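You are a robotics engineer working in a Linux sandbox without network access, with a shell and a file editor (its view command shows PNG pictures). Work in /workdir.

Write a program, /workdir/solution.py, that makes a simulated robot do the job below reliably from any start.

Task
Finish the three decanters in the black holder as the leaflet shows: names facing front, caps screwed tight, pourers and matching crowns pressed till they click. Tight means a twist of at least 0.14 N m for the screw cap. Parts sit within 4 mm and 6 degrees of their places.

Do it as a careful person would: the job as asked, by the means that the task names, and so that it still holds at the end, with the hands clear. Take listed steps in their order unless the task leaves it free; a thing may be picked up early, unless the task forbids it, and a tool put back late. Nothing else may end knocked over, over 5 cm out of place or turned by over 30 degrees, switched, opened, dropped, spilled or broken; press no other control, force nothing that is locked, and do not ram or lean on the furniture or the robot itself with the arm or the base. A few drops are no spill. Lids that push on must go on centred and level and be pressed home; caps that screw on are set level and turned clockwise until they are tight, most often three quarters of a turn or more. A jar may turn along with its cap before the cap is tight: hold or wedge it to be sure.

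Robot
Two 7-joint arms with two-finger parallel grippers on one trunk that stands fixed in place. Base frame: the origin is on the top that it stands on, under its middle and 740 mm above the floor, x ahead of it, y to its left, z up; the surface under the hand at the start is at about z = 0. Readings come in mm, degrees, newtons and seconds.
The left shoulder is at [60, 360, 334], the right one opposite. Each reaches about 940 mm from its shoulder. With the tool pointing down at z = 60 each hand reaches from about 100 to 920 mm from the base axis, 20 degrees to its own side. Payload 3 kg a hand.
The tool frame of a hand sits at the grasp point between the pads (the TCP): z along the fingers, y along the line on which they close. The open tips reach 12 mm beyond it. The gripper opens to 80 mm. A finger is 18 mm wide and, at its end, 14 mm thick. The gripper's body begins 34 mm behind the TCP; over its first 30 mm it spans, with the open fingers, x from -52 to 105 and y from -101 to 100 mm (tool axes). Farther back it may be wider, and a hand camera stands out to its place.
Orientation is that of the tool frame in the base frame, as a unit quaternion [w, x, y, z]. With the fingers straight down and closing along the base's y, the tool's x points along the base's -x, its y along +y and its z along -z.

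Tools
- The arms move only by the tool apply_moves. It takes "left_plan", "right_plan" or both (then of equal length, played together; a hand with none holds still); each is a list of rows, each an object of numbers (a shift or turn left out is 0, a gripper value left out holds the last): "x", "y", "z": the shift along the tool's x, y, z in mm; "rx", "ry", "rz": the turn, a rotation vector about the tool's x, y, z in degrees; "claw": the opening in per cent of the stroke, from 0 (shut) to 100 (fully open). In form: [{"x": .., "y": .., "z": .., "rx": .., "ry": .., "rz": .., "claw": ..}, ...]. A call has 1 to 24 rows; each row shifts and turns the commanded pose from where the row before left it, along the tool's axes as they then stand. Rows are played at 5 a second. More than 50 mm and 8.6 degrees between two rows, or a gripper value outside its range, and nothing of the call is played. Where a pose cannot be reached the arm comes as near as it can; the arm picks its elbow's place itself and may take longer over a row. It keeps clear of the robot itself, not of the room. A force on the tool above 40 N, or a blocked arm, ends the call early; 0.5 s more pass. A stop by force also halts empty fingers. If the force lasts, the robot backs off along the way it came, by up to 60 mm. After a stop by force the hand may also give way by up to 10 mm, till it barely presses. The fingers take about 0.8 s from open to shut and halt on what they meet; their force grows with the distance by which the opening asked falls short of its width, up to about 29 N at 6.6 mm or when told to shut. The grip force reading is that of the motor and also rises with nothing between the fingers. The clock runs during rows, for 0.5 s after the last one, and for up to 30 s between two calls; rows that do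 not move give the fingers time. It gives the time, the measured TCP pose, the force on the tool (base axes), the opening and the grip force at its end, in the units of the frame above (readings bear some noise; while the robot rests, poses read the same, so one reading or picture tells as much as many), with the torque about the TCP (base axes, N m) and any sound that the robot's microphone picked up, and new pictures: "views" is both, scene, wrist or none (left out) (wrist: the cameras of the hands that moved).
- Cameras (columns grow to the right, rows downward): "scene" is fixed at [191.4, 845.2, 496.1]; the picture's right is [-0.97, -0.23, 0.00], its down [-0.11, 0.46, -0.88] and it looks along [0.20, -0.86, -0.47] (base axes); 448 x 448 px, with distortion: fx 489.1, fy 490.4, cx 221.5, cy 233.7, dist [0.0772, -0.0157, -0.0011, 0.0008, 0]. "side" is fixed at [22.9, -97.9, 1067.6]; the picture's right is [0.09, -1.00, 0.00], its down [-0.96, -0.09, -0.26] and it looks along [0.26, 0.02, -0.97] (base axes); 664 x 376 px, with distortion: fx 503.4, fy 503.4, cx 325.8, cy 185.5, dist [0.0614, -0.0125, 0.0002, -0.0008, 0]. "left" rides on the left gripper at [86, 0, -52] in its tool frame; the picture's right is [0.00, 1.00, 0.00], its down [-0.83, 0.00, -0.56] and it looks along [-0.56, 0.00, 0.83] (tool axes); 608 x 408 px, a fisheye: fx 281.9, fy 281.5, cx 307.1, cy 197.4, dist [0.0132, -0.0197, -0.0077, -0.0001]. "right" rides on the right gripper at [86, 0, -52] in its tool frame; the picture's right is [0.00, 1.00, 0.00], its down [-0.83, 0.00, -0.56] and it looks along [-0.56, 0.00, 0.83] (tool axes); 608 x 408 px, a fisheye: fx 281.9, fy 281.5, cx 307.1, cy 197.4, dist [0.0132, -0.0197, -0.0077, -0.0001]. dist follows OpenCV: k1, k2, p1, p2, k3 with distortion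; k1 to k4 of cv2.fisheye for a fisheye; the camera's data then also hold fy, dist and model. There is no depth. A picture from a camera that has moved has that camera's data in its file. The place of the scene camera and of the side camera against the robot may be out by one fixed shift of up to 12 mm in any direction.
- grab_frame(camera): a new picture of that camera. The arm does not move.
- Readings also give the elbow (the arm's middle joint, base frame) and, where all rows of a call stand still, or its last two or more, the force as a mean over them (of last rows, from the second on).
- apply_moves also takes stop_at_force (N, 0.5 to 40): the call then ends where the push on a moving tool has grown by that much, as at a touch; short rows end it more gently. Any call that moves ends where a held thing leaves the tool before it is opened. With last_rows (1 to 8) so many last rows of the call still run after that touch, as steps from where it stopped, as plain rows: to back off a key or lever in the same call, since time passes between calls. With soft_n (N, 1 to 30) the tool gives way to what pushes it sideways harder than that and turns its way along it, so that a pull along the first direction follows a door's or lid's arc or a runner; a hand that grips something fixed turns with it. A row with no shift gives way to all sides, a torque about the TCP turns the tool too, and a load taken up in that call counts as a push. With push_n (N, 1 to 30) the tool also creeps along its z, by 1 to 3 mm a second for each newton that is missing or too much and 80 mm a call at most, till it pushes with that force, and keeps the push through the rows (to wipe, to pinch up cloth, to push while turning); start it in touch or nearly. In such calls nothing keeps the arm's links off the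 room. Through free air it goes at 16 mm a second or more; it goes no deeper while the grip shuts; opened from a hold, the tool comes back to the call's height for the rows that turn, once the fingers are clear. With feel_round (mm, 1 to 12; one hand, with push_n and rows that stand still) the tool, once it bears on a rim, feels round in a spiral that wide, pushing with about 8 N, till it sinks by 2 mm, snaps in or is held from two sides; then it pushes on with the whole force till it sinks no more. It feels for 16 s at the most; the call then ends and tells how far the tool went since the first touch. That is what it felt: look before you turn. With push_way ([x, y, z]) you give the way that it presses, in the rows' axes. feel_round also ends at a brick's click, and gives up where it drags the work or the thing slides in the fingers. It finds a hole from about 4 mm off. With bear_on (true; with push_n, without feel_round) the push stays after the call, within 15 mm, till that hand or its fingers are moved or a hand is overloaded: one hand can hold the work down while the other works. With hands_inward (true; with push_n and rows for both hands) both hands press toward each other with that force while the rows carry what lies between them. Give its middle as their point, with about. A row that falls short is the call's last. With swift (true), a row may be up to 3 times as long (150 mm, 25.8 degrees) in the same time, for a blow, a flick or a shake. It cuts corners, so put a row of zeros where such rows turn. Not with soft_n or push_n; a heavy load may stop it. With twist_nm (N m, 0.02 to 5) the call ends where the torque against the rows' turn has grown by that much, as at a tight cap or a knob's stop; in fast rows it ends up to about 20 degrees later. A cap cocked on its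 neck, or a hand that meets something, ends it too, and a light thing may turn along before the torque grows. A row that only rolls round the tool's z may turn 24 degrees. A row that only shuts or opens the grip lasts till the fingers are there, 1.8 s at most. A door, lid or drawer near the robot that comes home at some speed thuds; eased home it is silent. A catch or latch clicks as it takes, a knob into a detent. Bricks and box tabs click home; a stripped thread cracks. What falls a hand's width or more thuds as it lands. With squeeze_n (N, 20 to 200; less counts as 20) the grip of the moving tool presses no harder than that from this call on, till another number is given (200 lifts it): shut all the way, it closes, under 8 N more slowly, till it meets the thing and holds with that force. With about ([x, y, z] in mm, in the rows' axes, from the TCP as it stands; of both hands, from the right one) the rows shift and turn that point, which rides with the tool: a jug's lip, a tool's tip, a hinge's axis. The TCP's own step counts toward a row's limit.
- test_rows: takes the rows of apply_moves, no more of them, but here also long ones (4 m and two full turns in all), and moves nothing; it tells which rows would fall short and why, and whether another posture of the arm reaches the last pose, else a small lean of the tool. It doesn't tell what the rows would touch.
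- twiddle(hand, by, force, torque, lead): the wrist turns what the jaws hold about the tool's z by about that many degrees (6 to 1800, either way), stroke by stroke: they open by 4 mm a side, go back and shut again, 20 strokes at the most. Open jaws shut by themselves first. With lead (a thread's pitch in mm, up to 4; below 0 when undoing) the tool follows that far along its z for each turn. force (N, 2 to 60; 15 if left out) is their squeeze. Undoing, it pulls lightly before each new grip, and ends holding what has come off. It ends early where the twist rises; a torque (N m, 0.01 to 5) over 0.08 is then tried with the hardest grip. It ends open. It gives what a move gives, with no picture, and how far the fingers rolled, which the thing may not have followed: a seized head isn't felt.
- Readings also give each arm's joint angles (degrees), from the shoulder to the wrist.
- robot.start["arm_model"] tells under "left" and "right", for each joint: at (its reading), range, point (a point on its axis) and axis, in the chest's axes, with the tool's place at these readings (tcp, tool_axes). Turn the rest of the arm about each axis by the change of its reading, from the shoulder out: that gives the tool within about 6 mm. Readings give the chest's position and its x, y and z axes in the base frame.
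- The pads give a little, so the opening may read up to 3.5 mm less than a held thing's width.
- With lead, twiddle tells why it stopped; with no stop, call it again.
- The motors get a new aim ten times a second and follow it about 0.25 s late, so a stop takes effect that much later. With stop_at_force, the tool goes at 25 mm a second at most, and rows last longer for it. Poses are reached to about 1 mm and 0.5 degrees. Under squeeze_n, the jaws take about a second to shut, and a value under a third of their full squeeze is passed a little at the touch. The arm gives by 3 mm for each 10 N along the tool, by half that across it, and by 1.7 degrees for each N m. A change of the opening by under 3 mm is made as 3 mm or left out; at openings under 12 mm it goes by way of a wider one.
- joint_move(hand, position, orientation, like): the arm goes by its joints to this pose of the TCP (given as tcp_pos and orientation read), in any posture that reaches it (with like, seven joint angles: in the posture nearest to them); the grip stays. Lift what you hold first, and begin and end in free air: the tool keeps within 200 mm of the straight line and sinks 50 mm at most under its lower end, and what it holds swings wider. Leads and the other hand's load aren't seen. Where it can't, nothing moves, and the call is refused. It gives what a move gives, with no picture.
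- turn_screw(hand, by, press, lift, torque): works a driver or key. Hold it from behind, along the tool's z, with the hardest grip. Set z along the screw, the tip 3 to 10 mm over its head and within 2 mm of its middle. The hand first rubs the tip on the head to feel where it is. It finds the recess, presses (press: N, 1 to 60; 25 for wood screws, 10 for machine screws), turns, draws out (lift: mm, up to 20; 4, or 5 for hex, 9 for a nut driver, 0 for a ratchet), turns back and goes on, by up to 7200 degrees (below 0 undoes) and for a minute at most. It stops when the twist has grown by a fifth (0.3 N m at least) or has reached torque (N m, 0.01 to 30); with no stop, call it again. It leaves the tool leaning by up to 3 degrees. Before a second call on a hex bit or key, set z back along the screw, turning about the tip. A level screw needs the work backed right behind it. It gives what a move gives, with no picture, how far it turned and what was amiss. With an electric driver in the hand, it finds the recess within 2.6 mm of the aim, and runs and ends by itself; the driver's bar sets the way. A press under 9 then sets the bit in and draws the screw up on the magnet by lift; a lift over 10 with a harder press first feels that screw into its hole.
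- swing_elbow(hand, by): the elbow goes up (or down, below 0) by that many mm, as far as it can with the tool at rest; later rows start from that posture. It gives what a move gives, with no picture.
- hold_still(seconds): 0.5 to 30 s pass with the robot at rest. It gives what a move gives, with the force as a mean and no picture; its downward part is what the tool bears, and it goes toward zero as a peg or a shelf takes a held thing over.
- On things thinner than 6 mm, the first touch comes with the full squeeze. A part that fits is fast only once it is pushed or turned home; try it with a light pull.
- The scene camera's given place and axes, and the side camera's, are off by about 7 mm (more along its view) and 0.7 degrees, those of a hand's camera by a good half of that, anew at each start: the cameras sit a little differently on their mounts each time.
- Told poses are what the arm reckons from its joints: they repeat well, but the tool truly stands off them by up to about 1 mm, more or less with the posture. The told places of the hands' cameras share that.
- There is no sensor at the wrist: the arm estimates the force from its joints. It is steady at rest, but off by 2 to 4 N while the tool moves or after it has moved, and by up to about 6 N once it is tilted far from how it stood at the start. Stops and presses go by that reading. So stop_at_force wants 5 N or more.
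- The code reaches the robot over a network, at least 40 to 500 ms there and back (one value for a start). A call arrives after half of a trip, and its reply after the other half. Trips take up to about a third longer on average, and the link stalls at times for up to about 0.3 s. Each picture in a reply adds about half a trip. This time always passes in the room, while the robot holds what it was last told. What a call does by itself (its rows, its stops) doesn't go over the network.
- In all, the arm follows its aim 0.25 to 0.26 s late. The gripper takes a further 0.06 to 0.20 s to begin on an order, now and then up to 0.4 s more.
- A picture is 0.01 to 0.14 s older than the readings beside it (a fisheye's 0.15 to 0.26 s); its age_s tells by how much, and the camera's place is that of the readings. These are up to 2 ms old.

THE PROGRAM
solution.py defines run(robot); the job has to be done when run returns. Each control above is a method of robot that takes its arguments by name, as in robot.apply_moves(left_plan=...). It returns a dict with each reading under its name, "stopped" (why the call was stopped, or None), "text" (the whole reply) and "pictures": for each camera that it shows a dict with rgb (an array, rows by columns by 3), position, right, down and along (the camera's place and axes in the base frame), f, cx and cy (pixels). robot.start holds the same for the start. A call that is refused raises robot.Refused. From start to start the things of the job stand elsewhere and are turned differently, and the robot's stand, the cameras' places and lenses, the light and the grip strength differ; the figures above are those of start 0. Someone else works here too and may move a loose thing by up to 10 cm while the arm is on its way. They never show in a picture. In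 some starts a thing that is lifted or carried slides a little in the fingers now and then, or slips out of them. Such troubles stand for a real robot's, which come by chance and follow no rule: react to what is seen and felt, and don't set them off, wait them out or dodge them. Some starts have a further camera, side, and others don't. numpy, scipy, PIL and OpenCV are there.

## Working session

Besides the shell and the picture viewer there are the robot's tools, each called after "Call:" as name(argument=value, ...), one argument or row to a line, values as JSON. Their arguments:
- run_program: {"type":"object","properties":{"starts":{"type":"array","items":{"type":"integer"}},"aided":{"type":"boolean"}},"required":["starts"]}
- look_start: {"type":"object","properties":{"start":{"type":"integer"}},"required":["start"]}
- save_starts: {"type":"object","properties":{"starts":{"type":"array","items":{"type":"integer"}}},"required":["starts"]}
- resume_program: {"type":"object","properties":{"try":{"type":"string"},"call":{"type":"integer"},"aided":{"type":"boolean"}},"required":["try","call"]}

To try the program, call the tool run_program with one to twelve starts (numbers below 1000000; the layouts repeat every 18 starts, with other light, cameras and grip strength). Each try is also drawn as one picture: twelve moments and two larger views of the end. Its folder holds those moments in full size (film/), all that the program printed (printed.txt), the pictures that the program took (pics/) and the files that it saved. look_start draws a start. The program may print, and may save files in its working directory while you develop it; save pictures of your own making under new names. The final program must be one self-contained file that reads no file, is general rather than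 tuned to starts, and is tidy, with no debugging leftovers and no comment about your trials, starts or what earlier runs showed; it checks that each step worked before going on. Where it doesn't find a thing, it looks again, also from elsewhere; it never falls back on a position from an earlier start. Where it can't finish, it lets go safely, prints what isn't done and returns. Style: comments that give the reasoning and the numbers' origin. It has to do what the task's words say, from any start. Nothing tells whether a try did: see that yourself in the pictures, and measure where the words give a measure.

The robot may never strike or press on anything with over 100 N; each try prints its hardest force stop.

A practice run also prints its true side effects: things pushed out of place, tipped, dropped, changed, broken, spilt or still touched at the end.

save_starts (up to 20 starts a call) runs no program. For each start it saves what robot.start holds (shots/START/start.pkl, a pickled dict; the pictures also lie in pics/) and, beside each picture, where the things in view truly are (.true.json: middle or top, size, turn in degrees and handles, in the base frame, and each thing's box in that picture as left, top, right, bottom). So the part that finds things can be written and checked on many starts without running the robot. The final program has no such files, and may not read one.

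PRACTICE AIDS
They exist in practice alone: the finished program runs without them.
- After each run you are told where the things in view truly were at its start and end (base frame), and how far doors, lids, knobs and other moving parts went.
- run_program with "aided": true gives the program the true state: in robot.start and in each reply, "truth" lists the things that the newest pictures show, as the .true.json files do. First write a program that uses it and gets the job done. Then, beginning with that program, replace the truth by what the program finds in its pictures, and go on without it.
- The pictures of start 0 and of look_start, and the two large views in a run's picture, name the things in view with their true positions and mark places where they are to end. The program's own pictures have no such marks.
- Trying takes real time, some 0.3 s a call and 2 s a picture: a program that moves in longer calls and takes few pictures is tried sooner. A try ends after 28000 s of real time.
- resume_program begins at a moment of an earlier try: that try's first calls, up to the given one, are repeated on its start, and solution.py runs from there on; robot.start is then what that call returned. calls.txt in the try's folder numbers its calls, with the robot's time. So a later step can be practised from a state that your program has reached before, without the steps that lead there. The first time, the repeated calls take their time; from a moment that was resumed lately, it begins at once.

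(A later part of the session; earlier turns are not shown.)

```bash
cd /workdir; cat src/c_vision.py
```

```text
# -------------------------------------------------------------------- vision

# How strongly a pixel has each colour. The channels are scaled so that the table is (1, 1, 1).
TONES = {
    'red': lambda r, g, b: np.minimum(r - g, r + b - 2 * g) / 2,
    'green': lambda r, g, b: g - np.maximum(r, b),
    'blue': lambda r, g, b: (b - np.maximum(r, g)) / 2,
    'gold': lambda r, g, b: np.minimum(r, g) - b + np.clip(g - 1.3, 0, 0.4),   # it may glare
    'wood': lambda r, g, b: np.minimum(r - b, 2 * b - 0.8 * r),                # far less vivid than gold
    'pale': lambda r, g, b: np.min([2 * b - r - g, 3 * np.minimum(r, g) - 2.1 * b, g - 0.42], 0),
    'black': lambda r, g, b: 1 - (r + g + b) / 3,
}
# A pixel counts as having a colour if its tone passes this share of its brightness.
SHARES = {'red': 0.15, 'green': 0.2, 'blue': 0.15, 'gold': 0.3, 'wood': 0.28, 'pale': 0.1, 'black': 1.0}


class View:
    """One picture from a hand's fisheye camera."""

    def __init__(self, picture, arm):
        self.arm, self.tool, self.raw = arm, arm.pose, picture['rgb']
        self.focal = np.array([picture['f'], picture['fy']])
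        self.centre = np.array([picture['cx'], picture['cy']])
        self.angles = np.linspace(0, 1.25, 500)
        self.radii = self.angles * np.polyval([*picture['dist'][3::-1], 1], self.angles ** 2)
        self.tones = {}

        # The picture ends at a circle, and the hand's fingers and body hide a part of it.
        rows, columns = self.raw.shape[:2]
        pixels = np.mgrid[1:columns:3, 1:rows:3].T
        rays = self.rays(pixels.reshape(-1, 2))
        hand = Thing('hand', pose=arm.pose, pieces=[box(*b) for b in HAND_BOXES[:1] + finger_boxes(arm.width)])
        free = np.isinf(hand.crossed(self.eye, self.eye + rays, 1.5)).all(0) & (rays @ self.camera[:3, 2] > 0.53)
        self.free = cv2.resize(free.reshape(pixels.shape[:2]).astype(np.uint8), (columns, rows),
                               interpolation=cv2.INTER_NEAREST) > 0
        self.free[:3] = self.free[-3:] = self.free[:, :3] = self.free[:, -3:] = False

        # Exposure and colour cast vary: most of what lies below the hand is table.
        below = self.raw[1::3, 1::3].reshape(-1, 3)[free & (rays[:, 2] < -0.6)].astype(np.float32) + 1
        light = below.mean(1)
        table = below[(light > 0.6 * np.percentile(light, 75)) & (below.min(1) > 0.5 * below.max(1))]
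        self.white = np.median(table / table.mean(1, keepdims=True), axis=0) * np.median(table.mean(1))

    @property
    def camera(self):
        return self.tool @ self.arm.mount

    @property
    def eye(self):
        return self.camera[:3, 3]

    def project(self, points, camera=None):
        local = carried(inverse(self.camera if camera is None else camera), points)
        across = np.hypot(local[..., 0], local[..., 1]) + 1e-9
        radius = np.interp(np.arctan2(across, local[..., 2]), self.angles, self.radii)
        return self.centre + self.focal * local[..., :2] * (radius / across)[..., None]

    def rays(self, pixels):
        flat = (pixels - self.centre) / self.focal
        angle = np.interp(np.linalg.norm(flat, axis=-1), self.radii, self.angles)[..., None]
        return np.concatenate([unit(flat) * np.sin(angle), np.cos(angle)], -1) @ self.camera[:3, :3].T

    def tone(self, colour):
        """The colour's strength in each pixel, and whether it is enough to count."""
        if colour not in self.tones:
            rgb = cv2.GaussianBlur(self.raw / self.white.astype(np.float32), (0, 0), 0.6)
            tone = TONES[colour](*np.moveaxis(rgb, 2, 0))
            self.tones[colour] = tone, tone > SHARES[colour] * np.clip(rgb.mean(2), 0.3, 1.0)
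        return self.tones[colour]

    @staticmethod
    def sample(image, pixels, smooth=0):
        return ndimage.map_coordinates(image, [pixels[..., 1], pixels[..., 0]], order=smooth, mode='nearest')

    def first_hit(self, points, things):
        """Where the lines from the eye (0) through the points (1) first meet a thing; inf if never."""
        first = np.full(len(points), np.inf)
        for thing in things:
            towards = thing.middle - self.eye
            if (np.linalg.norm(np.cross(unit(points - self.eye), towards), axis=1) < thing.size + 3).any():
                first = np.minimum(first, thing.crossed(self.eye, points, 1.5).min(0))
        return first

    def shows(self, points, others=()):
        """Which points are in the picture and hidden neither by the hand nor by other things."""
        return self.sample(self.free, self.project(points)) & (self.first_hit(points, others) > 1)

    def outline(self, thing, others=(), rings=()):
        """Visible points on a thing's outline, their pixels, and the outward normals there.

        If `rings` on its surface are given, they count too, and so do all its inner outlines.
        """
        ahead = unit(thing.middle - self.eye)
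        right = unit(np.cross(ahead, [0.31, 0.57, 0.76]))   # any direction off the line of sight
        axes = np.array([right, np.cross(ahead, right), ahead])
        points, tangents = [], []
        for index, piece in enumerate([*thing.pieces[:TRACED.get(thing.kind)], *rings]):
            corners = carried(thing.pose, piece)
            local = (corners - self.eye) @ axes.T
            flat = (local[:, :2] / np.maximum(local[:, 2:], 1) * self.focal).astype(np.float32)
            loop = cv2.convexHull(flat, returnPoints=False)[:, 0]
            loop = np.r_[loop, loop[0]]
            run = np.r_[0, np.cumsum(np.linalg.norm(np.diff(flat[loop], axis=0), axis=1))]
            marks = np.linspace(0, run[-1], int(np.clip(run[-1] / 3, 24, 200)), endpoint=False)
            on = np.stack([np.interp(marks, run, corners[loop, k]) for k in range(3)], 1)
            along = np.diff(corners[loop], axis=0)[np.searchsorted(run, marks, 'right') - 1]
            if rings:
                clear = (thing.crossed(self.eye, on, -0.7) > 1).all(0)
            else:
                clear = np.isinf(np.delete(thing.crossed(self.eye, on, 0.7), index, axis=0)).all(0)
            points.append(on[clear])
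            tangents.append(unit(along[clear]))
        points, tangents = np.vstack(points), np.vstack(tangents)
        seen = self.shows(points, others)
        pixels = self.project(points[seen])
        along = unit(self.project(points[seen] + 0.1 * tangents[seen]) - pixels)
        return points[seen], pixels, np.c_[along[:, 1], -along[:, 0]]

    def edges(self, thing, others, reach):
        """Where the thing really ends, within `reach` pixels of its expected outline.

        The cameras smear colour over a few pixels but keep brightness sharp. So the colour has
        to fade across an edge, and the step in brightness then places it. A pourer takes on
        the colour of what is near it, so it goes by brightness alone, its inner edges too.
        Returns outline points, edge pixels, normals and weights.
        """
        grey = thing.kind == 'pourer'
        points, pixels, normals = self.outline(thing, others, POURER_RINGS if grey else ())
        steps = np.arange(-reach - 3, reach + 3.1, 0.5)
        line = pixels[:, None] + steps[:, None] * normals[:, None]
        sideways = np.c_[-normals[:, 1], normals[:, 0]][:, None]
        tone, dark = (np.mean([self.sample(self.tone(colour)[0], line + k * sideways, 1) for k in (-1, 0, 1)], 0)
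                      for colour in (thing.colour, 'black'))
        fall, contrast = (ndimage.gaussian_filter1d(profile, 1.0, axis=1, order=1)[:, 5:-5]
                          for profile in (-tone, dark))
        fades = 2 if grey else np.clip(np.minimum(tone[:, :-10], tone[:, :-10] - tone[:, 10:]) / 0.1, 0, 1)
        strength = np.abs(contrast) + (0 if grey else np.maximum(fall, 0))
        trust = strength * fades * self.sample(self.free, line[:, 10:]) * np.exp(-0.3 * (steps[5:-5] / reach) ** 2)
        peaks = (strength[:, 1:-1] >= strength[:, :-2]) & (strength[:, 1:-1] > strength[:, 2:])
        best = np.argmax(trust[:, 1:-1] * peaks, axis=1) + 1
        each = np.arange(len(best))
        before, peak, after = (strength[each, best + k] for k in (-1, 0, 1))
        offset = steps[best + 5] + 0.25 * (before - after) / np.minimum(before - 2 * peak + after, -1e-6)
        weight = np.clip(trust[each, best] / 0.06, 0, 1) * peaks[each, best - 1]
        good = weight > 0.15
        return points[good], (pixels + offset[:, None] * normals)[good], normals[good], weight[good]


# Only a decanter's body is coloured; its neck is clear glass.
TRACED = {'decanter': 1}


def fit(thing, views, sway, others=(), reaches=(6, 3, 2), pivot=None, mounts=()):
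    """Move a thing until its outline lies on the edges in the views.

    `sway` says how far it may plausibly be off, along and about the axes of the pivot, or
    its own (0: not at all). The camera mounts of the arms in `mounts` are adjusted along with
    it. The last unknown is a swelling of the whole outline, as blur and glare cause it.
    Returns the number of edge points that agree with the result to within a pixel.
    """
    pivot = thing.pose if pivot is None else pivot
    within, mounted = inverse(pivot) @ thing.pose, [arm.mount for arm in mounts]
    scale = np.r_[sway, [6, 6, 6, 1, 1, 1] * len(mounts), 0.4].astype(float)
    state, loose = np.zeros(len(scale)), np.flatnonzero(scale)

    def apply(values):
        thing.pose = pivot @ nudge(values[:6]) @ within
        for k, arm in enumerate(mounts):
            arm.mount = mounted[k] @ nudge(values[6 * k + 6:6 * k + 12])

    def misses(values):
        apply(values)
        return np.concatenate([((view.project(carried(thing.pose, points)) - pixels) * normals).sum(1)
                               for view, points, pixels, normals in found]) - values[-1]

    for reach in reaches:
        found, trust = [], []
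        for view in views:
            points, pixels, normals, weight = view.edges(thing, others, reach)
            found.append((view, carried(inverse(thing.pose), points), pixels, normals))
            trust.append(weight)
        miss = misses(state)
        slopes = np.stack([(misses(state + 0.02 * np.eye(len(state))[k]) - miss) / 0.02 for k in loose], 1)
        step = np.zeros(len(loose))
        for spread in np.geomspace(reach, max(0.4, reach / 6), 6):   # ever less heed for stray edges
            weight = np.concatenate(trust) / (1 + ((miss + slopes @ step) / spread) ** 2)
            step = -np.linalg.solve(slopes.T * weight @ slopes + np.diag(scale[loose] ** -2),
                                    slopes.T @ (weight * miss) + state[loose] / scale[loose] ** 2)
        state[loose] += step
        miss = misses(state)
    thing.miss = miss; thing.bias = state[-1]  #DBG
    thing.found = found  #DBG
    return int((np.abs(miss) < 1).sum())


# The table as a map with 4 mm cells, over all that the arms reach.
MAP = np.stack(np.meshgrid(np.arange(-40, 700, 4.0), np.arange(-640, 660, 4.0), indexing='ij'), -1)


def find_slab(views, colour, height, inner, outer, yaws):
    """The best pose for a coloured rectangle on the table, and how well it matches (up to 1).

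    `inner` and `outer` are (x from, x to, half width): the colour is in the first and
    not in the rest of the second.
    """
    points = np.dstack([MAP, np.full(MAP.shape[:2], height)])
    votes, counts = np.zeros(MAP.shape[:2]), 1e-3
    for view in views:
        pixels = view.project(points)
        seen = view.sample(view.free, pixels)
        votes, counts = votes + (view.sample(view.tone(colour)[1], pixels) & seen), counts + seen
    share = (votes / counts).astype(np.float32)
    cells = np.stack(np.meshgrid(*[np.arange(-260, 261, 4.0)] * 2, indexing='ij'), -1)
    best = (-1, None)
    for yaw in yaws:
        x, y = np.moveaxis(cells @ spin(Z, yaw)[:2, :2], 2, 0)
        within, around = ((x > a) & (x < b) & (np.abs(y) < half) for a, b, half in (inner, outer))
        around &= ~within
        match = cv2.filter2D(share, -1, within / within.sum() - around / around.sum(),
                             borderType=cv2.BORDER_REPLICATE)
        if match.max() > best[0]:
            best = (match.max(), frame([*MAP.reshape(-1, 2)[match.argmax()], 0], spin(Z, yaw)))
    return best[1], float(best[0])


def likeness(thing, views, others=()):
    """How well the thing's colour fills its outline and stops there: 1 at best, None if unseen."""
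    scores, weights = [], []
    for view in views:
        points, pixels, normals = view.outline(thing, others)
        middle, range_ = view.project(thing.middle), np.linalg.norm(thing.middle - view.eye)
        if len(points) < 10 or np.linalg.norm(normals.mean(0)) > 0.7:   # only one side shows
            continue
        has = view.tone(thing.colour)[1]
        inward = (0.17,) if thing.kind == 'collar' else (0.17, 0.4)     # a collar is a ring
        inside = np.mean([view.sample(has, pixels + (middle - pixels) * f) for f in inward])
        beside = pixels + normals * (2 + 3 * view.focal[0] / range_)
        alike = [other for other in others if other.colour == thing.colour]
        bare = np.isinf(view.first_hit(view.eye + view.rays(beside), alike))
        scores.append(inside - (view.sample(has, beside) & bare).sum() / max(bare.sum(), 1))
        weights.append(len(points) / range_)
    return float(np.average(scores, weights=weights)) if scores else None


def blob_spots(thing, views):
    """Places on the table where a patch of the thing's colour and about its size was seen."""
    spots = []
    height = thing.middle[2]
    for view in views:
        mask = (view.tone(thing.colour)[1] & view.free).astype(np.uint8)
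        _, _, stats, centres = cv2.connectedComponentsWithStats(mask)
        for area, ray in zip(stats[1:, cv2.CC_STAT_AREA], view.rays(centres[1:])):
            range_ = (height - view.eye[2]) / min(ray[2], -1e-3)
            spot = (view.eye + range_ * ray)[:2]
            share = area / (np.pi * (thing.size * view.focal[0] / range_) ** 2)
            if 0.12 < share < 1.5 and (spot > MAP[0, 0]).all() and (spot < MAP[-1, -1]).all():
                spots.append(spot)
    groups = []
    for spot in spots:
        group = next((g for g in groups if np.linalg.norm(g[0] - spot) < 0.4 * thing.size), None)
        if group is None:
            groups.append([spot])
        else:
            group.append(spot)
    return [np.median(group, axis=0) for group in groups]


def settle(thing, views, others, yaws):
    """Fit a standing thing from afar; a square one from several turns, of which the best is kept."""
    square, start, tries = thing.kind == 'decanter', thing.pose, []
    for yaw in yaws if square else (0,):
        thing.pose = start @ frame(turn=spin(Z, yaw))
        tries.append((fit(thing, views, (15, 15, 0, 0, 0, 20 * square), others, (14, 8, 4, 2)), thing.pose))
    thing.pose = max(tries, key=lambda pair: pair[0])[1]


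def search(kind, colour, views, others):
    """Free-standing things of a kind in the views, as (likeness, thing)."""
    found = []
    for spot in blob_spots(Thing(kind, colour), views):
        thing = Thing(kind, colour, frame([*spot, 0]))
        if clearance(thing.middle[None], 0, others) > 4 and (likeness(thing, views, others) or 0) > 0.1:
            settle(thing, views, others, (0, 30, 60))
            found.append((likeness(thing, views, others) or 0, thing))
    return found


def name_evidence(decanter, views, others):
    """Above 0 if the name is on the decanter's x faces, below 0 if on its y faces; 1 is ample.

    The name runs in gold down the middle of two opposite faces. From 39 to 55 mm above the
    foot the other two are plain. The strips beside the name show the bare glass for comparison.
    """
    evidence = 0.0
    for view, quarter in itertools.product(views, range(4)):
        face = decanter.pose @ frame(turn=spin(Z, 90 * quarter))
        strips = [carried(face, box([26], across, np.arange(39, 56, 2)))
                  for across in (np.arange(-7, 8, 2), (-18, -16, 16, 18))]
        sight = view.eye - strips[0].mean(0)
        facing = unit(sight) @ face[:3, 0]
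        if facing < 0.25 or not view.shows(np.vstack(strips), others).all():
            continue
        tone, has = view.tone(decanter.colour)
        middle, bare = (view.project(strip) for strip in strips)
        if view.sample(has, bare).mean() > 0.8:
            kept = view.sample(tone, middle, 1).mean() / view.sample(tone, bare, 1).mean()
            named = np.clip((0.77 - kept) / 0.2, -1, 1)
            decanter.log = getattr(decanter, 'log', []) + [(quarter, round(float(kept), 2), round(float(facing), 2))]  #DBG
            evidence += named * (-1) ** quarter * facing * 400 / max(np.linalg.norm(sight), 250)
    return evidence
```

```bash
cd /workdir; cat src/d_room.py
```

```text
# ---------------------------------------------------------------------- room

COLOURS = ('red', 'blue', 'green')   # the leaflet's order of the decanters, from left to right
NEEDED = ([(kind, colour) for kind in ('decanter', 'crown') for colour in COLOURS]
          + 3 * [('collar', 'gold'), ('pourer', 'pale'), ('cap', 'gold')])
LIKELY = 0.5    # a part scores 0.7 or more in likeness, other patches of colour 0.4 at most
MARGIN = 18     # kept all round the arm on its way
SAFE_HEIGHT = 410   # with the TCP this high the hand passes over everything, the leaflet too


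class Room:
    """Where everything is, how to get an arm past it, and how to look for what is missing."""

    def __init__(self, robot):
        self.arms = [Arm(robot, side) for side in ('left', 'right')]
        self.table = fixture((-300, 1000), (-1000, 1000), (-50, 0))
        self.mast = Thing('mast', pieces=[box((-60, 88), (-30, 30), (0, 105)), lathe((55, 0), (55, 60)),
                                          lathe((32, 0), (32, 1100))])
        self.walls = []
        self.unknown = [fixture((220, 800), (-700, 700), (0, 290))]   # not yet looked at
        self.holder = self.rack = self.leaflet = None
        self.loose = []
        self.last_seen = []   # where parts were that have gone since
        self.stacks = {colour: [] for colour in COLOURS}   # what stands in each pocket

    def things(self, but=None):
        """All that may be in the way of a hand or of a look."""
        mounted = [part for stack in self.stacks.values() for part in stack]
        every = [self.holder, self.rack, self.leaflet, self.mast, *self.loose, *mounted]
        every += [thing for arm in self.arms for thing in (arm.base, arm.held)]
        return [thing for thing in every if thing and thing is not but]

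    # ---- moving

    def obstacles(self, arm, but=None):
        """The other arm counts as resting, since it is sent there before this one moves."""
        things = [thing for thing in self.things(but) if thing is not arm.held]
        return things + self.walls + self.unknown + [self.table] + [other.resting for other in self.arms if other is not arm]

    @staticmethod
    def link_gap(arm, joints, things):
        """The balls round the links are generous by about 10 mm."""
        return 10 + clearance(*arm.chain.links(joints), [thing for thing in things if thing is not arm.base])

    @staticmethod
    def legs(arm, start, end, hold):
        """Cut a move into legs short enough for joint_move to go directly, the load kept upright."""
        count = int(np.ceil((np.abs(end - start) / [45, 45, 45, 45, 45, 45, 95]).max()))
        way = list(np.linspace(start, end, max(count, 1) + 1))
        for k in range(1, count if hold is not None else 0):
            tool = arm.chain.forward(way[k])[0]
            load = tool @ hold
            if tilt(load) > 5:
                tool[:3, :3] = spin(unit(np.cross(load[:3, 2], Z)), tilt(load)) @ tool[:3, :3]
                level = arm.chain.easiest(tool, way[k])
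                way[k] = way[k] if level is None else level
        return way

    def route(self, arm, start, goal, load=None, hold=None):
        """A short, low and clear way between two postures, as a list of postures; or None.

        If the direct way is blocked, it leads through poses over its ends and in between. The
        shortest chain of these is checked, and links that fail are struck out one by one.
        """
        things = self.obstacles(arm, load)
        points = [HAND_SKIN, finger_skin(STEPS[load.kind].width if load else 80)]
        if load:
            points += [carried(hold, skin(*np.c_[piece.min(0), piece.max(0)], step=13)) for piece in load.pieces]
        points = np.vstack(points)

        def gap(joints):
            tool = arm.chain.forward(joints)[0]
            return tool, clearance(carried(tool, points), 0, things, self.link_gap(arm, joints, things))

        def clear(joints):
            tool, room = gap(joints)   # over its two ends a way can't be roomier than they are
            return room >= min(MARGIN, *(0.7 * least - 1 + 0.2 * apart(tool, end) for end, least in ends))

        @lru_cache(maxsize=None)
        def link(i, j):
            way = self.legs(arm, nodes[i], nodes[j], hold)
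            checks = np.vstack([np.linspace(a, b, int(np.abs((b - a) / [2, 2, 3, 2, 4, 4, 8]).max()) + 2)[1:]
                                for a, b in zip(way, way[1:])])
            return way[1:] if all(clear(joints) for first in (2, 0, 3, 1) for joints in checks[first::4]) else None

        nodes, ends = [start, goal], [gap(start), gap(goal)]
        if link(0, 1):
            return link(0, 1)
        for joints, (tool, _), (far, _) in zip((start, goal), ends, ends[::-1]):
            poses = [raised(tool, up) for up in (35, 70, 110, 150, 200, 270)]
            for share, height in itertools.product((0.25, 0.55), (130, 200, 250, 300, 350, SAFE_HEIGHT)):
                x, y = tool[:2, 3] + share * (far - tool)[:2, 3]
                poses.append(frame((max(x, 200 + 180 * share), y, height), tool[:3, :3]))
            postures = [arm.chain.easiest(pose, joints) for pose in poses]
            nodes += [posture for posture in postures if posture is not None and clear(posture)]
        heights = np.array([arm.chain.forward(joints)[0][2, 3] for joints in nodes])
        lengths = np.linalg.norm((np.array(nodes)[:, None] - nodes) * [1, 1, 1, 1, 0.5, 0.5, 0.3], axis=2)
        lengths = 10 + lengths * (1 + (heights[:, None] + heights) / 600)
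        while True:
            before = dijkstra(lengths, indices=0, return_predecessors=True)[1]
            if before[1] < 0:
                return None
            chain = [1]
            while chain[0] != 0:
                chain.insert(0, before[chain[0]])
            blocked = next((pair for pair in zip(chain, chain[1:]) if not link(*pair)), None)
            if blocked is None:
                return [joints for pair in zip(chain, chain[1:]) for joints in link(*pair)]
            lengths[blocked] = lengths[blocked[::-1]] = np.inf

    def travel(self, arm, goal):
        for mover, posture in [(other, other.rest) for other in self.arms if other is not arm] + [(arm, goal)]:
            if np.abs(mover.joints - posture).max() < 2:
                continue
            way = self.route(mover, mover.joints, posture, mover.held, mover.hold if mover.held else None)
            if way is None:
                raise Setback(f'the {mover.side} arm has no clear way')
            for joints in way:
                if not mover.swing(joints):
                    raise Setback(f'the {mover.side} arm was stopped on its way: {mover.stopped}')

    # ---- looking

    def look_from(self, pose, arms):
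        """A list with the view from a tool pose; it is empty if no arm gets there with ease."""
        options = [(arm, arm.chain.easiest(pose)) for arm in arms if not arm.held]
        options = [(arm.chain.strain(joints)[0], arm, joints) for arm, joints in options if joints is not None]
        for strain, arm, joints in sorted(options, key=lambda option: option[0]):
            things, hand = self.obstacles(arm), carried(pose, np.vstack([HAND_SKIN, finger_skin(80)]))
            room = clearance(hand, 0, things, self.link_gap(arm, joints, things))
            if strain < 6 and room > MARGIN and self.route(arm, arm.joints, joints):
                self.travel(arm, joints)
                return [arm.look()]
        return []

    def look_round(self, spot, headings, height=270):
        """Views of a place on the table; the camera's axis is 34 degrees off the tool's."""
        views = []
        for heading in headings:
            at = np.r_[spot[:2], height] - (0.67 * (height + 52) - 86) * spin(Z, heading)[:, 0]
            views += self.look_from(frame(at, tool_turn(heading)), self.arms)
        return views

    def find_fixture(self, kind, colour, views, height, inner, outer, yaws):
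        """The holder, rack or leaflet, by its colour and footprint; they match by 0.5 or more."""
        for spot in ((300, 0), (300, -300), (500, 0), (300, 300), None):
            pose, match = find_slab(views, colour, height, inner, outer, yaws)
            if match > 0.35:
                return Thing(kind, colour, pose)
            if spot:
                views += self.look_round(spot, (0, 90, -90), SAFE_HEIGHT)
        raise Setback(f'the {kind} is not to be seen')

    def survey(self):
        """Find everything, and calibrate both hand cameras on the holder."""
        for arm in self.arms:
            arm.glide(raised(arm.aim, max(SAFE_HEIGHT - arm.aim[2, 3], 1)))
        views = []
        for arm in self.arms:   # three views from above cover each arm's half of the table
            for x, y, lean in ((400, 330, -25), (330, 170, -30), (330, 0, 0)):
                views += self.look_from(frame((x, y * arm.outward, SAFE_HEIGHT), tool_turn(0, lean)), [arm])
        self.holder = self.find_fixture('holder', 'black', views, 15, (-42, 42, 184), (-70, 70, 212), range(-90, 90, 3))
        self.leaflet = self.find_fixture('leaflet', 'pale', views, 0, (0, 40, 210), (-40, 40, 250), range(-30, 31, 2))
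        # The holder is screwed to the bench, 455 mm from the wall behind and 600 from the right one.
        self.walls = [fixture(xs, ys, (0, 1500), self.holder.pose)
                      for xs, ys in (((455, 500), (-900, 900)), ((-600, 500), (-650, -600)))]
        self.unknown = [fixture((100, 800), (-700, 700), (0, 140))]   # no part is taller

        # Only the last joint turns between these views, which parts the camera's error from the holder's place.
        for arm in reversed(self.arms):
            for yaw in (30, -60, -150, -240):
                views += self.look_from(frame(self.holder.pose[:3, 3] + [15, 0, 230], tool_turn(yaw * arm.outward)), [arm])
        fit(self.holder, views, (10, 10, 0, 0, 0, 3), reaches=(12, 8, 5, 3, 2, 2), mounts=self.arms)

        self.rack = self.find_fixture('rack', 'wood', views, 14, (-22, 22, 85), (-42, 42, 105), range(-90, 90, 3))
        fit(self.rack, views, (6, 6, 0, 0, 0, 3), self.things(self.rack))
        self.take_stock(views)
        self.unknown = []
        self.look_for_missing()

    def missing(self):
        missing = list(NEEDED)
        for thing in self.things():
            if (thing.kind, thing.colour) in missing:
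                missing.remove((thing.kind, thing.colour))
        return missing

    def strike_out(self, views, reach=250):
        """Forget the loose parts that the views show to be gone from their places."""
        for part in list(self.loose):
            near = [view for view in views if apart(view.tool, part.pose) < reach]
            score = likeness(part, near, self.things(part))
            if score is not None and score < LIKELY:
                dbg(f'struck out {part} {score:.2f}', part)  #DBG
                self.loose.remove(part)
                self.last_seen.append(part.middle)

    def take_stock(self, views):
        """Add the missing parts that the views show."""
        for slot in (-1, 0, 1):
            pourer = Thing('pourer', 'pale', self.rack.pose @ frame((0, slot * RACK_PITCH, 2)))
            if (('pourer', 'pale') in self.missing() and all(apart(pourer.pose, part.pose) > 10 for part in self.loose)
                    and (likeness(pourer, views, self.things()) or 0) > LIKELY):
                self.loose.append(pourer)
                dbg(f'found {pourer} {likeness(pourer, views, self.things(pourer)):.2f}', pourer)  #DBG
        # The tall things come first, as they hide others. Collars and caps compete for the gold patches.
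        for kinds in (('decanter',), ('crown',), ('cap', 'collar')):
            found = [pair for kind, colour in sorted(set(self.missing())) if kind in kinds
                     for pair in search(kind, colour, views, self.things())]
            known = len(self.loose)
            for score, part in sorted(found, key=lambda pair: -pair[0]):
                if (score > LIKELY and (part.kind, part.colour) in self.missing()
                        and clearance(np.r_[part.middle[:2], 5][None], 0, self.things()) > 5):
                    self.loose.append(part)
                    part.score = score  #DBG
            for part in self.loose[known:]:
                if part.kind == 'decanter':   # once more, now that it is known which hides which
                    settle(part, views, self.things(part), (-12, 0, 12))
                    self.read_name(part, views)
                dbg(f'found {part} {part.score:.2f} named {part.named:.1f}', part)  #DBG

    def read_name(self, decanter, views):
        """Add to what is known of the name's faces, and turn the pose so that they are its x faces."""
        evidence = decanter.named + name_evidence(decanter, views, self.things(decanter))
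        if evidence < 0:
            decanter.pose = decanter.pose @ frame(turn=spin(Z, 90))
        decanter.named = abs(evidence)

    def look_for_missing(self):
        """Look round where parts were last seen, then all over the table, till nothing is missing."""
        spots, self.last_seen = self.last_seen, []
        for spot in (*spots, *itertools.product((380, 180), (0, -170, 170, -380, 380))):
            if not self.missing():
                return
            views = self.look_round(spot, (0, 120, 240))
            self.strike_out(views, reach=300)
            self.take_stock(views)
```

```bash
cd /workdir; cat src/e_job.py src/z_debug.py
```

```text
# ----------------------------------------------------------------------- job

# For each kind of part, in the leaflet's order: the TCP's height over its foot, the width read
# when it is gripped there, and the opening that passes it. Then the height of its foot where it
# would meet the rim of its seat, where it comes to rest inside, and where it is home.
# The heights were felt with the hand.
Step = namedtuple('Step', 'grip width opening rim rest home')
STEPS = {
    'decanter': Step(124, 23.4, 56, 31, 8, 8),
    'collar': Step(14, 40.2, 62, 144, 114, 114),
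    'pourer': Step(27, 22.4, 42, 144, 133.5, 132),
    'cap': Step(28, 32.2, 52, 159, 134.5, 128),
    'crown': Step(34, 40.6, 60, 163, 127, 126),
}
HOVER = 65      # this far above its grip the hand sees a part whole, with the tips clear of it
OVER_RIM = 24   # a part is brought this far over its seat's rim before the last look
TOUCH = 6       # the force reading wanders by up to 4 N
TWIST = 0.25    # N m; 0.14 is asked for, the rest covers the error of the reading
THREAD = 3      # the cap's pitch
TRIES = 6
# Where to try a part that lands on the rim: the fits have about 1 mm of play. The first
# figure is along the camera's view, where the part's place in the fingers is least sure.
SHIFTS = [(0, 0), (1.1, 0), (-1.1, 0), (0, 1.1), (0, -1.1), *lathe((2.2, 0), sides=8)[:, :2]]


class Job:
    def __init__(self, robot):
        self.room = Room(robot)
        self.origin = None   # where the part in the hand was picked up

    # ---- planning

    def pocket(self, colour):
        """The pose of a decanter in its pocket; its x faces, with the name, look to front and back."""
        return self.room.holder.pose @ frame((0, POCKET_PITCH * (1 - COLOURS.index(colour)), STEPS['decanter'].home))

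    def seat(self, colour, height):
        """An upright pose on the axis of a colour's decanter, or of its empty pocket."""
        stack = self.room.stacks[colour]
        at = carried(stack[0].pose, 130 * Z) if stack else self.pocket(colour)[:3, 3]
        return frame((at[0], at[1], height), self.pocket(colour)[:3, :3])

    @staticmethod
    def grip_pose(part, yaw, lean):
        """The tool on a standing part; a leaning hand stays higher by the dip of its tips' corner."""
        dip = TIP * (np.cos(np.radians(lean)) - 1) + 9 * abs(np.sin(np.radians(lean)))
        return frame(carried(part.pose, (STEPS[part.kind].grip + dip) * Z), tool_turn(yaw, lean))

    def approach(self, arm, kind, hold, colour):
        """The easiest way to hold a part over its seat: (strain, postures, the part's last yaw).

        A decanter can go in two ways round. Round parts go on in any turn, and two postures a
        quarter turn apart are chosen, for two looks at the decanter.
        """
        over = self.seat(colour, STEPS[kind].rim + OVER_RIM)
        yaws = (0, 180) if kind == 'decanter' else range(0, 360, 30)
        postures = {yaw: arm.chain.easiest(over @ frame(turn=spin(Z, yaw)) @ inverse(hold)) for yaw in yaws}
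        options = []
        for yaw, turn in itertools.product(yaws, (0,) if kind == 'decanter' else (90, -90)):
            first, last = postures[(yaw + turn) % 360], postures[yaw]
            if first is not None and last is not None and np.abs(first - last).max() < 120:
                strain = arm.chain.strain([first, last]).mean() + ((last[6] - arm.chain.range[6].mean()) / 200) ** 2
                options.append((strain, [first, last] if turn else [last], yaw))
        return min(options, key=lambda option: option[0], default=(np.inf, None, None))

    def choose_grip(self, part, colour):
        """The arm, yaw and lean that leave most room round a part and strain the joints least.

        Each choice runs up its cost in stages, the quick ones first, and only the cheapest
        so far is taken further. The first to get through is the best.
        """
        room = self.room
        fingers = finger_skin(STEPS[part.kind].opening)
        fingers = fingers[fingers[:, 2] < TIP - 5]   # the very tips come close to the table by design
        obstacles = {arm: room.obstacles(arm, part) for arm in room.arms}
        near = room.things(part) + room.walls + [room.table]

        def crowding(gap, ample):
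            return 3 * max(1 - gap / ample, 0) ** 2 + 12 * max(1 - gap / 8, 0) ** 2 if gap > 2 else np.inf

        @lru_cache(maxsize=None)
        def hand_cost(yaw, lean):
            tool = self.grip_pose(part, yaw, lean)
            return (crowding(clearance(carried(tool, HAND_SKIN), 0, near), 25)
                    + crowding(clearance(carried(tool, fingers), 0, near), 10))

        @lru_cache(maxsize=None)
        def seating(arm, yaw, lean):
            hold = inverse(self.grip_pose(part, yaw, lean)) @ part.pose
            return self.approach(arm, part.kind, hold, colour)

        def stages(arm, yaw, lean):
            yield (lean / 18) ** 2 + 0.3 * (np.abs(arm.joints - arm.rest).max() < 2)
            yield hand_cost(yaw, lean)
            tool = self.grip_pose(part, yaw, lean)
            joints = arm.chain.easiest(tool)
            yield np.inf if joints is None else arm.chain.strain(joints)[0]
            above = arm.chain.easiest(raised(tool, HOVER), joints)
            yield np.inf if above is None else crowding(min(
                clearance(carried(raised(tool, HOVER), HAND_SKIN), 0, obstacles[arm]),
                *(room.link_gap(arm, posture, obstacles[arm]) for posture in (joints, above))), 35)
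            strain, postures, _ = seating(arm, yaw if part.kind == 'decanter' else 0, lean)
            yield strain
            hold = inverse(tool) @ part.pose
            if not (room.route(arm, above, postures[0], part, hold) and room.route(arm, arm.joints, above)):
                yield np.inf
            self.last = (round(float(cost), 2), round(clearance(carried(tool, HAND_SKIN), 0, near)), round(room.link_gap(arm, joints, obstacles[arm])), joints.round().astype(int).tolist())  #DBG
            return arm, yaw, lean, above

        choices = itertools.product(room.arms, range(0, 360, 5), range(-40, 41, 5))
        queue = [(0.0, index, stages(*choice)) for index, choice in enumerate(choices)]
        while queue[0][0] < np.inf:
            cost, index, choice = queue[0]
            try:
                heapq.heapreplace(queue, (cost + next(choice), index, choice))
            except StopIteration as through:
                return through.value
        raise Setback(f'no hand gets at the {part}')

    # ---- picking up

    @staticmethod
    def come_down(arm, goal, point, heights):
        """Stop at some heights over a goal, each time taking out what the stops so far were off by.

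        Friction leaves the joints up to 2 mm short, by an amount that stays about the same while
        they keep their direction. `point` (tool axes) is the one that has to be right.
        """
        lag = None
        for height in heights:
            if not arm.glide(frame(height * Z - (0 if lag is None else lag)) @ goal, step=20, stop_at_force=TOUCH + 3):
                return False
            off = carried(arm.pose, point) - carried(arm.aim, point)
            lag = off if lag is None else 0.7 * off + 0.3 * lag
        dbg(f'came down: off {(carried(arm.pose, point) - carried(goal, point) - height * Z).round(2)}')  #DBG
        return True

    def next_part(self, kind, colour):
        """A loose part for this step: of like parts the least tried, then the leftmost."""
        if self.room.last_seen:
            self.room.look_for_missing()
        for _ in range(2):
            parts = [part for part in self.room.loose if part.kind == kind and part.colour not in set(COLOURS) - {colour}]
            if parts:
                return min(parts, key=lambda part: (part.tried, -part.pose[1, 3]))
            self.room.look_for_missing()
        raise Setback(f'no {kind} is to be seen')

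    def pick(self, part, colour):
        """Take a part and lift it; returns the arm that holds it."""
        room, step = self.room, STEPS[part.kind]
        part.tried += 1
        if part.kind == 'decanter' and part.named < 1:
            room.read_name(part, room.look_round(part.middle, (0, 90, 180, 270)))
        arm, yaw, lean, above = self.choose_grip(part, colour)
        dbg(f'pick {part} {arm.side} yaw {yaw} lean {lean} {self.last}', part)  #DBG
        room.travel(arm, above)
        arm.jaws(step.opening)

        # Someone may have moved it, or a neighbour, while the arm was on its way.
        view = arm.look()
        room.strike_out([view])
        if room.last_seen:
            raise Setback(f'something has been moved near the {part}')
        before = part.pose  #DBG
        if part.kind == 'pourer':
            fit(part, [view], (1.5, 1.5, 0, 0, 0, 0), room.things(part), (4, 3, 2))
        else:
            settle(part, [view], room.things(part), (-6, 0, 6))
        dbg(f'refit by {(part.pose - before)[:2, 3].round(1)} like {likeness(part, [view], room.things(part))}', part)  #DBG

        if not self.come_down(arm, self.grip_pose(part, yaw, lean), np.zeros(3), (30, 12, 0)):
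            raise Setback(f'the hand met something on its way to the {part}')
        arm.jaws(0)
        if abs(arm.width - step.width) > 2.5:
            raise Setback(f'the fingers closed on {arm.width} mm, which is not the {part}')
        room.loose.remove(part)
        self.origin = part.pose
        arm.held, arm.hold = part, inverse(arm.pose) @ part.pose
        arm.hold[1, 3] -= carried(arm.hold, step.grip * Z)[1]   # the fingers have centred it
        if not arm.glide(raised(arm.aim, 22), step=8) or not arm.glide(raised(arm.aim, 25), step=25):
            raise Setback(f'the {part} did not come up')
        return arm

    # ---- putting on

    def measure_hold(self, arm, view):
        """See how the part sits in the fingers; it can slide and swing only between their faces."""
        part, others = arm.held, self.room.things(arm.held)
        held, square = part.pose, part.kind == 'decanter'
        across = unit(np.cross(arm.pose[:3, 1], held[:3, 2]))
        pivot = frame(arm.pose[:3, 3], np.c_[across, np.cross(held[:3, 2], across), held[:3, 2]])
        agreeing = fit(part, [view], (1.5, 1, 0.4, 0.2, 0.3, 3 * square), others, (6, 3, 2), pivot)
        best = (1.15 * agreeing, part.pose)   # a slide has to fit clearly better
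        dbg(f'   tight {agreeing}/{len(part.miss)} {(inverse(pivot) @ part.pose @ inverse(held) @ pivot)[:3, 3].round(1)}')  #DBG
        for x, z, swing in itertools.product((-5, 0, 5), (-9, -4.5, 0, 4.5), (-10, 0, 10)):
            part.pose = pivot @ nudge(np.array([x, 0, z, 0, swing, 0])) @ inverse(pivot) @ held
            agreeing = fit(part, [view], (4, 1, 4, 0.3, 6, 3 * square), others, (9, 4, 2), pivot)
            best = max(best, (agreeing, part.pose), key=lambda pair: pair[0])
        part.pose = best[1]
        arm.hold = inverse(arm.pose) @ part.pose
        change = inverse(pivot) @ part.pose @ inverse(held) @ pivot
        dbg(f'hold n {best[0]:.0f} change {change[:3, 3].round(1)} {turn_vector(change[:3, :3]).round(1)} like {likeness(part, [view], others)}', part)  #DBG
        return np.linalg.norm(change[:3, 3]) > 4 or tilt(change) > 3

    def lower(self, arm, height, force=TOUCH, step=5):
        """Lower the held part's foot towards a height. True if it got there without a touch."""
        return arm.glide(raised(arm.aim, height - (arm.aim @ arm.hold)[2, 3]), step=step, stop_at_force=force)

    def line_up(self, arm, colour):
        """Bring the held part over its seat and measure both; returns the tool's pose at the rim."""
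        room, part = self.room, arm.held
        for _ in range(3):
            _, postures, yaw = self.approach(arm, part.kind, arm.hold, colour)
            if postures is None:
                raise Setback(f'the {arm.side} arm does not reach the {colour} pocket')
            views = []
            for joints in postures:
                room.travel(arm, joints)
                views.append(arm.look())
            if not self.measure_hold(arm, views[-1]):
                break
        room.strike_out(views)
        if part.kind != 'decanter':
            # Each view tells best what lies across it; with both, the arm's own error drops out.
            decanter = room.stacks[colour][0]
            before = decanter.pose  #DBG
            fit(decanter, views, (1.5, 1.5, 0, 0, 0, 2), room.things(decanter))
            dbg(f'seat moved {(decanter.pose - before)[:2, 3].round(2)}', decanter)  #DBG
        return self.seat(colour, STEPS[part.kind].rim) @ frame(turn=spin(Z, yaw)) @ inverse(arm.hold)

    def set_on(self, arm, colour, shifts):
        """Lower the held part past the rim of its seat till it rests.

        If it lands on the rim it is lifted and tried a little to one side: sliding it across
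        would drag the decanter, which stands only 20 mm deep in its pocket.
        """
        part, step = arm.held, STEPS[arm.held.kind]
        goal = self.line_up(arm, colour)
        ahead = unit(np.cross(goal[:3, 1], Z))
        for along, across in shifts:
            arm.heard = ''
            shift = along * ahead + across * np.cross(Z, ahead)
            if (self.come_down(arm, frame(shift) @ goal, arm.hold[:3, 3], (12, 7, 3))
                    and self.lower(arm, step.rim - 5, step=1.5)):
                self.lower(arm, step.rest - 4, step=4)
            height = part.pose[2, 3]
            dbg(f'touched at {height:.1f} rest {step.rest} shift {along:.1f},{across:.1f} off {((part.pose - goal @ arm.hold)[:3, 3] @ np.c_[ahead, np.cross(Z, ahead)]).round(1)} heard {arm.heard.strip()}', part)  #DBG
            if height < step.rest + 3:
                return
            arm.glide(raised(arm.aim, step.rim + 18 - height), step=8)
        raise Setback(f'the {part} does not go on')

    def press_home(self, arm):
        """Press till the part clicks. The arm gives 3 mm for 10 N, so it aims that much deeper."""
        for force in (22, 28, 34):
            if 'snap' in arm.heard or 'click' in arm.heard:
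                return
            self.lower(arm, arm.held.pose[2, 3] - 4 - 0.3 * force, force, step=2)
            arm.glide(arm.pose)
        if 'snap' not in arm.heard and 'click' not in arm.heard:
            raise Setback(f'the {arm.held} did not click')

    def screw_tight(self, arm, cap):
        """Turn the cap that rests on the thread; the square pocket keeps the decanter from turning."""
        look = -arm.pose[:3, 0]
        upright = frame(cap.pose[:3, 3] + (STEPS['cap'].rest - STEPS['cap'].home + STEPS['cap'].grip) * Z,
                        tool_turn(np.degrees(np.arctan2(look[1], look[0]))))
        if tilt(upright @ inverse(arm.pose)) > 2 or np.linalg.norm((upright - arm.pose)[:3, 3]) > 1.5:
            arm.glide(upright)
        top = arm.pose[2, 3]
        for _ in range(3):
            arm.call('twiddle', hand=arm.side, by=1080, force=15, torque=TWIST, lead=THREAD)
            arm.aim = arm.pose
            if 'torque asked' in (arm.stopped or ''):
                break
        dbg(f'screwed, sunk {top - arm.pose[2, 3]:.1f}')  #DBG
        if 'torque asked' not in (arm.stopped or '') or top - arm.pose[2, 3] < THREAD:
            raise Setback('the cap did not come tight')

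    def inspect(self, arm, part):
        """Step back and see that a part sits where it should, and a decanter's name faces front."""
        room = self.room
        arm.glide(raised(arm.pose, HOVER + 10), step=20)
        views = [arm.look()]
        if part.kind == 'decanter':
            views += room.look_round(part.middle, (180,)) or room.look_round(part.middle, (0,))
            fit(part, views, (1, 1, 0, 0, 0, 2), room.things(part))
            dbg(f'name {name_evidence(part, views, room.things(part)):.2f}')  #DBG
        room.strike_out(views)
        dbg(f'mounted {part} like {likeness(part, views, room.things(part))}', part)  #DBG

    def mount(self, kind, colour, again):
        """One step of the leaflet, for one decanter."""
        room, step = self.room, STEPS[kind]
        arm = next((arm for arm in room.arms if arm.held), None) or self.pick(self.next_part(kind, colour), colour)
        part = arm.held
        self.set_on(arm, colour, SHIFTS if again else SHIFTS[:5])
        if kind in ('pourer', 'crown'):
            self.press_home(arm)
        arm.held = None
        arm.jaws(step.opening)
        part.pose = self.seat(colour, step.home)
        if kind == 'cap':
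            self.screw_tight(arm, part)
        room.stacks[colour].append(part)
        self.inspect(arm, part)

    def recover(self, setback):
        """After a setback: open empty fingers, and get the hands up."""
        if isinstance(setback, Slipped):
            self.room.last_seen.append(setback.part.middle)
        for arm in self.room.arms:
            if not arm.held and arm.width < arm.opening - 5:
                arm.jaws(arm.opening)
            if arm.pose[2, 3] < 230:
                arm.glide(raised(arm.pose, 40), step=10)

    def persist(self, task, name):
        """Try a task again after each setback; the task is told whether it has failed before."""
        setback = None
        for attempt in range(TRIES):
            try:
                if setback:
                    self.recover(setback)
                task(attempt > 0)
                return True
            except Setback as latest:
                setback = latest
                print(f'{name}: {setback}')
                dbg(f'SETBACK {name}: {setback}', getattr(setback, 'part', None))  #DBG
        return False

    def withdraw(self):
        """Put back what is still held, and take both hands away."""
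        room = self.room
        for arm in room.arms:
            if arm.held:
                over = arm.chain.easiest(raised(self.origin @ inverse(arm.hold), 30), arm.joints)
                if over is not None:
                    room.travel(arm, over)
                    self.lower(arm, self.origin[2, 3] - 6, step=3)
                    room.loose.append(arm.held)
                    arm.held = None
                    arm.jaws(arm.opening)
                    arm.glide(raised(arm.pose, HOVER), step=20)
        for arm in room.arms:
            room.travel(arm, arm.rest)

    def finish(self):
        """Work through the leaflet; returns the steps left undone."""
        steps = list(itertools.product(STEPS, reversed(COLOURS)))
        if self.persist(lambda again: self.room.survey(), 'survey'):
            while steps and self.persist(partial(self.mount, *steps[0]), '{1} {0}'.format(*steps[0])):
                steps.pop(0)
        self.persist(lambda again: self.withdraw(), 'withdrawing')
        return steps


def run(robot):
    undone = Job(robot).finish()
    print('not done: ' + ', '.join(f'{colour} {kind}' for kind, colour in undone) if undone else 'done')


import pickle, time as _time
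_T = dict(n=0, t0=_time.time(), truth=None, f=None, calls=0)
_NM = {'decanter': '%s decanter', 'crown': '%s crown', 'cap': 'screw cap', 'collar': 'neck collar', 'pourer': 'pourer'}
def _w(s):
    if _T['f'] is None: _T['f'] = open('log.txt', 'w')
    _T['f'].write(s + '\n'); _T['f'].flush()
def dbg(msg, part=None):
    if part is not None:
        msg += f' | at {part.middle.round(1).tolist()}'
        if part.kind == 'decanter': msg += f' yaw {turn_vector(part.pose[:3, :3])[2]:.1f}'
        T = _T['truth']
        if T:
            T = T.get('things', T) if isinstance(T, dict) else T
            c = [t for t in T if t['name'] == _NM[part.kind].replace('%s', part.colour)]
            if c:
                t = min(c, key=lambda t: np.linalg.norm(np.array(t['centre']) - part.middle))
                msg += f' true {t["centre"]} yaw {t["yaw"]} tilt {t["tilt"]}'
    _w(msg)
def trace_call(arm, control, arguments, reply):
    _T['calls'] += 1
    if reply.get('truth'): _T['truth'] = reply['truth']
    plan = arguments.get(arm.side + '_plan')
    d = ''
    if plan: d = f'{len(plan)}x' + str({k: round(v, 1) for k, v in plan[0].items() if abs(v) > .05 or k == 'claw'}).replace("'", '').replace(' ', '')
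    opt = {k: v for k, v in arguments.items() if not k.endswith('_plan') and k not in ('hand', 'position', 'orientation', 'like', 'seconds')}
    ex = {k[:34]: str(v)[:160] for k, v in reply.items() if not k.startswith(('left_', 'right_', 'chest', 'stop', 'head')) and 'joints allow' not in k and k not in ('text', 'pictures', 'truth', 'time')}
    if 'like' in arguments and np.abs(arm.joints - arguments['like']).max() > 4: ex['LIKE'] = np.round(arguments['like']).tolist()
    if control != 'hold_still':
        _w(f'   . #{_T["calls"]} {reply["time"]:.0f} {arm.side[0]} {control[:5]} {d} {opt or ""} at {arm.pose[:3, 3].round(1).tolist()} j {arm.joints.round().astype(int).tolist()} F {arm.force.tolist()} T {reply[arm.side + "_torque"]} w {arm.width} {(reply.get("stopped") or "")[:160]} {ex or ""}')
def trace_view(arm, reply):
    _T['n'] += 1; _T['calls'] += 1; _T['truth'] = reply.get('truth')
    pickle.dump(dict(pic=reply['pictures'][arm.side], side=arm.side, pose=arm.pose, width=arm.width, joints=arm.joints, mount=arm.mount, truth=reply.get('truth'),
                     held=arm.held and (arm.held.kind, arm.held.colour), hold=arm.hold,
                     things=[(t.kind, t.colour, t.pose) for t in _T['room'].things() if t.kind in SHAPES]), open(f'v{_T["n"]:03d}.pkl', 'wb'))
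    _w(f'   . view {_T["n"]} real {_time.time() - _T["t0"]:.0f} s')
_init = Room.__init__
def _init2(self, robot):
    _init(self, robot); _T['room'] = self
Room.__init__ = _init2
```

```bash
cd /workdir; for s in 1; do grep -v '^   \.' runs/017_start$s/log.txt | cut -c1-220 | tail -42; done
```

```text
   tight 66/66 [ 0.   0.7 -0.1]
hold n 76 change [ 0.   0.7 -0.1] [0. 0. 0.] like 1.0 | at [296.2, 60.5, 200.4] true [296.0, 60.0, 200.0] yaw -68.0 tilt 0
seat moved [-0.09  0.11] | at [295.4, 61.1, 76.0] yaw -0.4 true [295.0, 61.0, 76.0] yaw 90.0 tilt 0
came down: off [ 0.13 -0.31 -0.03]
touched at 133.6 rest 134.5 shift 0.0,0.0 off [-0.3  0. ] heard  | at [295.5, 61.5, 151.2] true [295.0, 61.0, 151.0] yaw -67.0 tilt 0
screwed, sunk 7.2
mounted cap like 0.9777777777777777 | at [295.4, 61.1, 145.6] true [295.0, 60.0, 145.0] yaw -66.0 tilt 0
pick cap left yaw 115 lean -20 (2.36, 20, 34, [72, 65, -2, 67, -1, 28, -173]) | at [332.2, -406.7, 17.6] true [332.0, -407.0, 18.0] yaw -116.0 tilt 0
refit by [-0.1 -0.8] like 1.0 | at [332.0, -407.5, 17.6] true [332.0, -407.0, 18.0] yaw -116.0 tilt 0
came down: off [-0.44 -0.04 -0.25]
   tight 52/53 [ 0.4  0.6 -0.1]
hold n 60 change [ 0.4  0.6 -0.1] [ 0. -0.  0.] like 1.0 | at [294.3, 169.3, 200.3] true [294.0, 169.0, 200.0] yaw 35.0 tilt 0
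seat moved [ 1.03 -0.47] | at [295.0, 169.8, 76.0] yaw -0.2 true [295.0, 169.0, 76.0] yaw -90.0 tilt 0
came down: off [-0.14 -0.17  0.02]
touched at 133.8 rest 134.5 shift 0.0,0.0 off [0.6 0.1] heard  | at [295.1, 169.2, 151.4] true [295.0, 168.0, 151.0] yaw 35.0 tilt 0
screwed, sunk 7.0
mounted cap like 1.0 | at [295.0, 169.8, 145.6] true [295.0, 170.0, 145.0] yaw 36.0 tilt 0
pick green crown left yaw 140 lean 0 (0.01, 24, 42, [56, 39, 0, 109, 0, 31, -164]) | at [409.8, -155.3, 23.5] true [410.0, -156.0, 24.0] yaw -105.0 tilt 0
refit by [ 0.5 -0.7] like 0.9292929292929294 | at [410.3, -156.0, 23.5] true [410.0, -156.0, 24.0] yaw -105.0 tilt 0
came down: off [ 0.01 -0.46 -0.2 ]
SETBACK green crown: the green crown has slipped out of the fingers | at [410.5, -156.2, 71.0] true [395.0, -190.0, 21.0] yaw -28.0 tilt 90
found green crown 0.65 named 0.0 | at [391.3, -191.3, 23.5] true [395.0, -190.0, 21.0] yaw -28.0 tilt 90
pick green crown left yaw 295 lean 0 (0.01, 24, 50, [59, 42, 0, 104, 0, 34, -6]) | at [391.3, -191.3, 23.5] true [395.0, -190.0, 21.0] yaw -28.0 tilt 90
struck out green crown 0.44 | at [391.3, -191.3, 23.5] true [395.0, -190.0, 21.0] yaw -28.0 tilt 90
SETBACK green crown: something has been moved near the green crown
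found green crown 0.69 named 0.0 | at [394.6, -185.2, 23.5] true [395.0, -190.0, 21.0] yaw -28.0 tilt 90
pick green crown left yaw 120 lean 0 (0.01, 25, 50, [58, 42, 0, 105, 0, 33, -182]) | at [394.6, -185.2, 23.5] true [395.0, -190.0, 21.0] yaw -28.0 tilt 90
refit by [ 2.5 -3.7] like 0.5852272727272727 | at [397.1, -188.9, 23.5] true [395.0, -190.0, 21.0] yaw -28.0 tilt 90
came down: off [-0.22  0.07  0.  ]
SETBACK green crown: the fingers closed on 57.5 mm, which is not the green crown
pick green crown left yaw 285 lean 0 (0.02, 23, 50, [58, 42, 0, 104, 0, 34, -17]) | at [397.1, -188.9, 23.5] true [395.0, -189.0, 60.0] yaw -28.0 tilt 90
refit by [-2.7  1.1] like 0.5808080808080808 | at [394.4, -187.7, 23.5] true [398.0, -189.0, 21.0] yaw 135.0 tilt 90
came down: off [-0.42  0.15 -0.3 ]
SETBACK green crown: the fingers closed on 56.9 mm, which is not the green crown
pick green crown left yaw 285 lean 0 (0.01, 25, 50, [59, 42, 0, 104, 0, 34, -16]) | at [394.4, -187.7, 23.5] true [396.0, -189.0, 61.0] yaw 135.0 tilt 90
refit by [-6.6  5.8] like 0.515 | at [387.9, -182.0, 23.5] true [396.0, -190.0, 21.0] yaw 133.0 tilt 90
came down: off [-0.56 -0.11 -0.2 ]
SETBACK green crown: the fingers closed on 52.5 mm, which is not the green crown
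pick green crown left yaw 280 lean 0 (0.01, 28, 50, [59, 41, 0, 107, 0, 33, -21]) | at [387.9, -182.0, 23.5] true [393.0, -193.0, 21.0] yaw 128.0 tilt 90
refit by [-2.3 -1.7] like 0.489795918367347 | at [385.5, -183.7, 23.5] true [393.0, -193.0, 21.0] yaw 128.0 tilt 90
came down: off [ 0.17 -0.67 -0.2 ]
SETBACK green crown: the fingers closed on 53.1 mm, which is not the green crown
```

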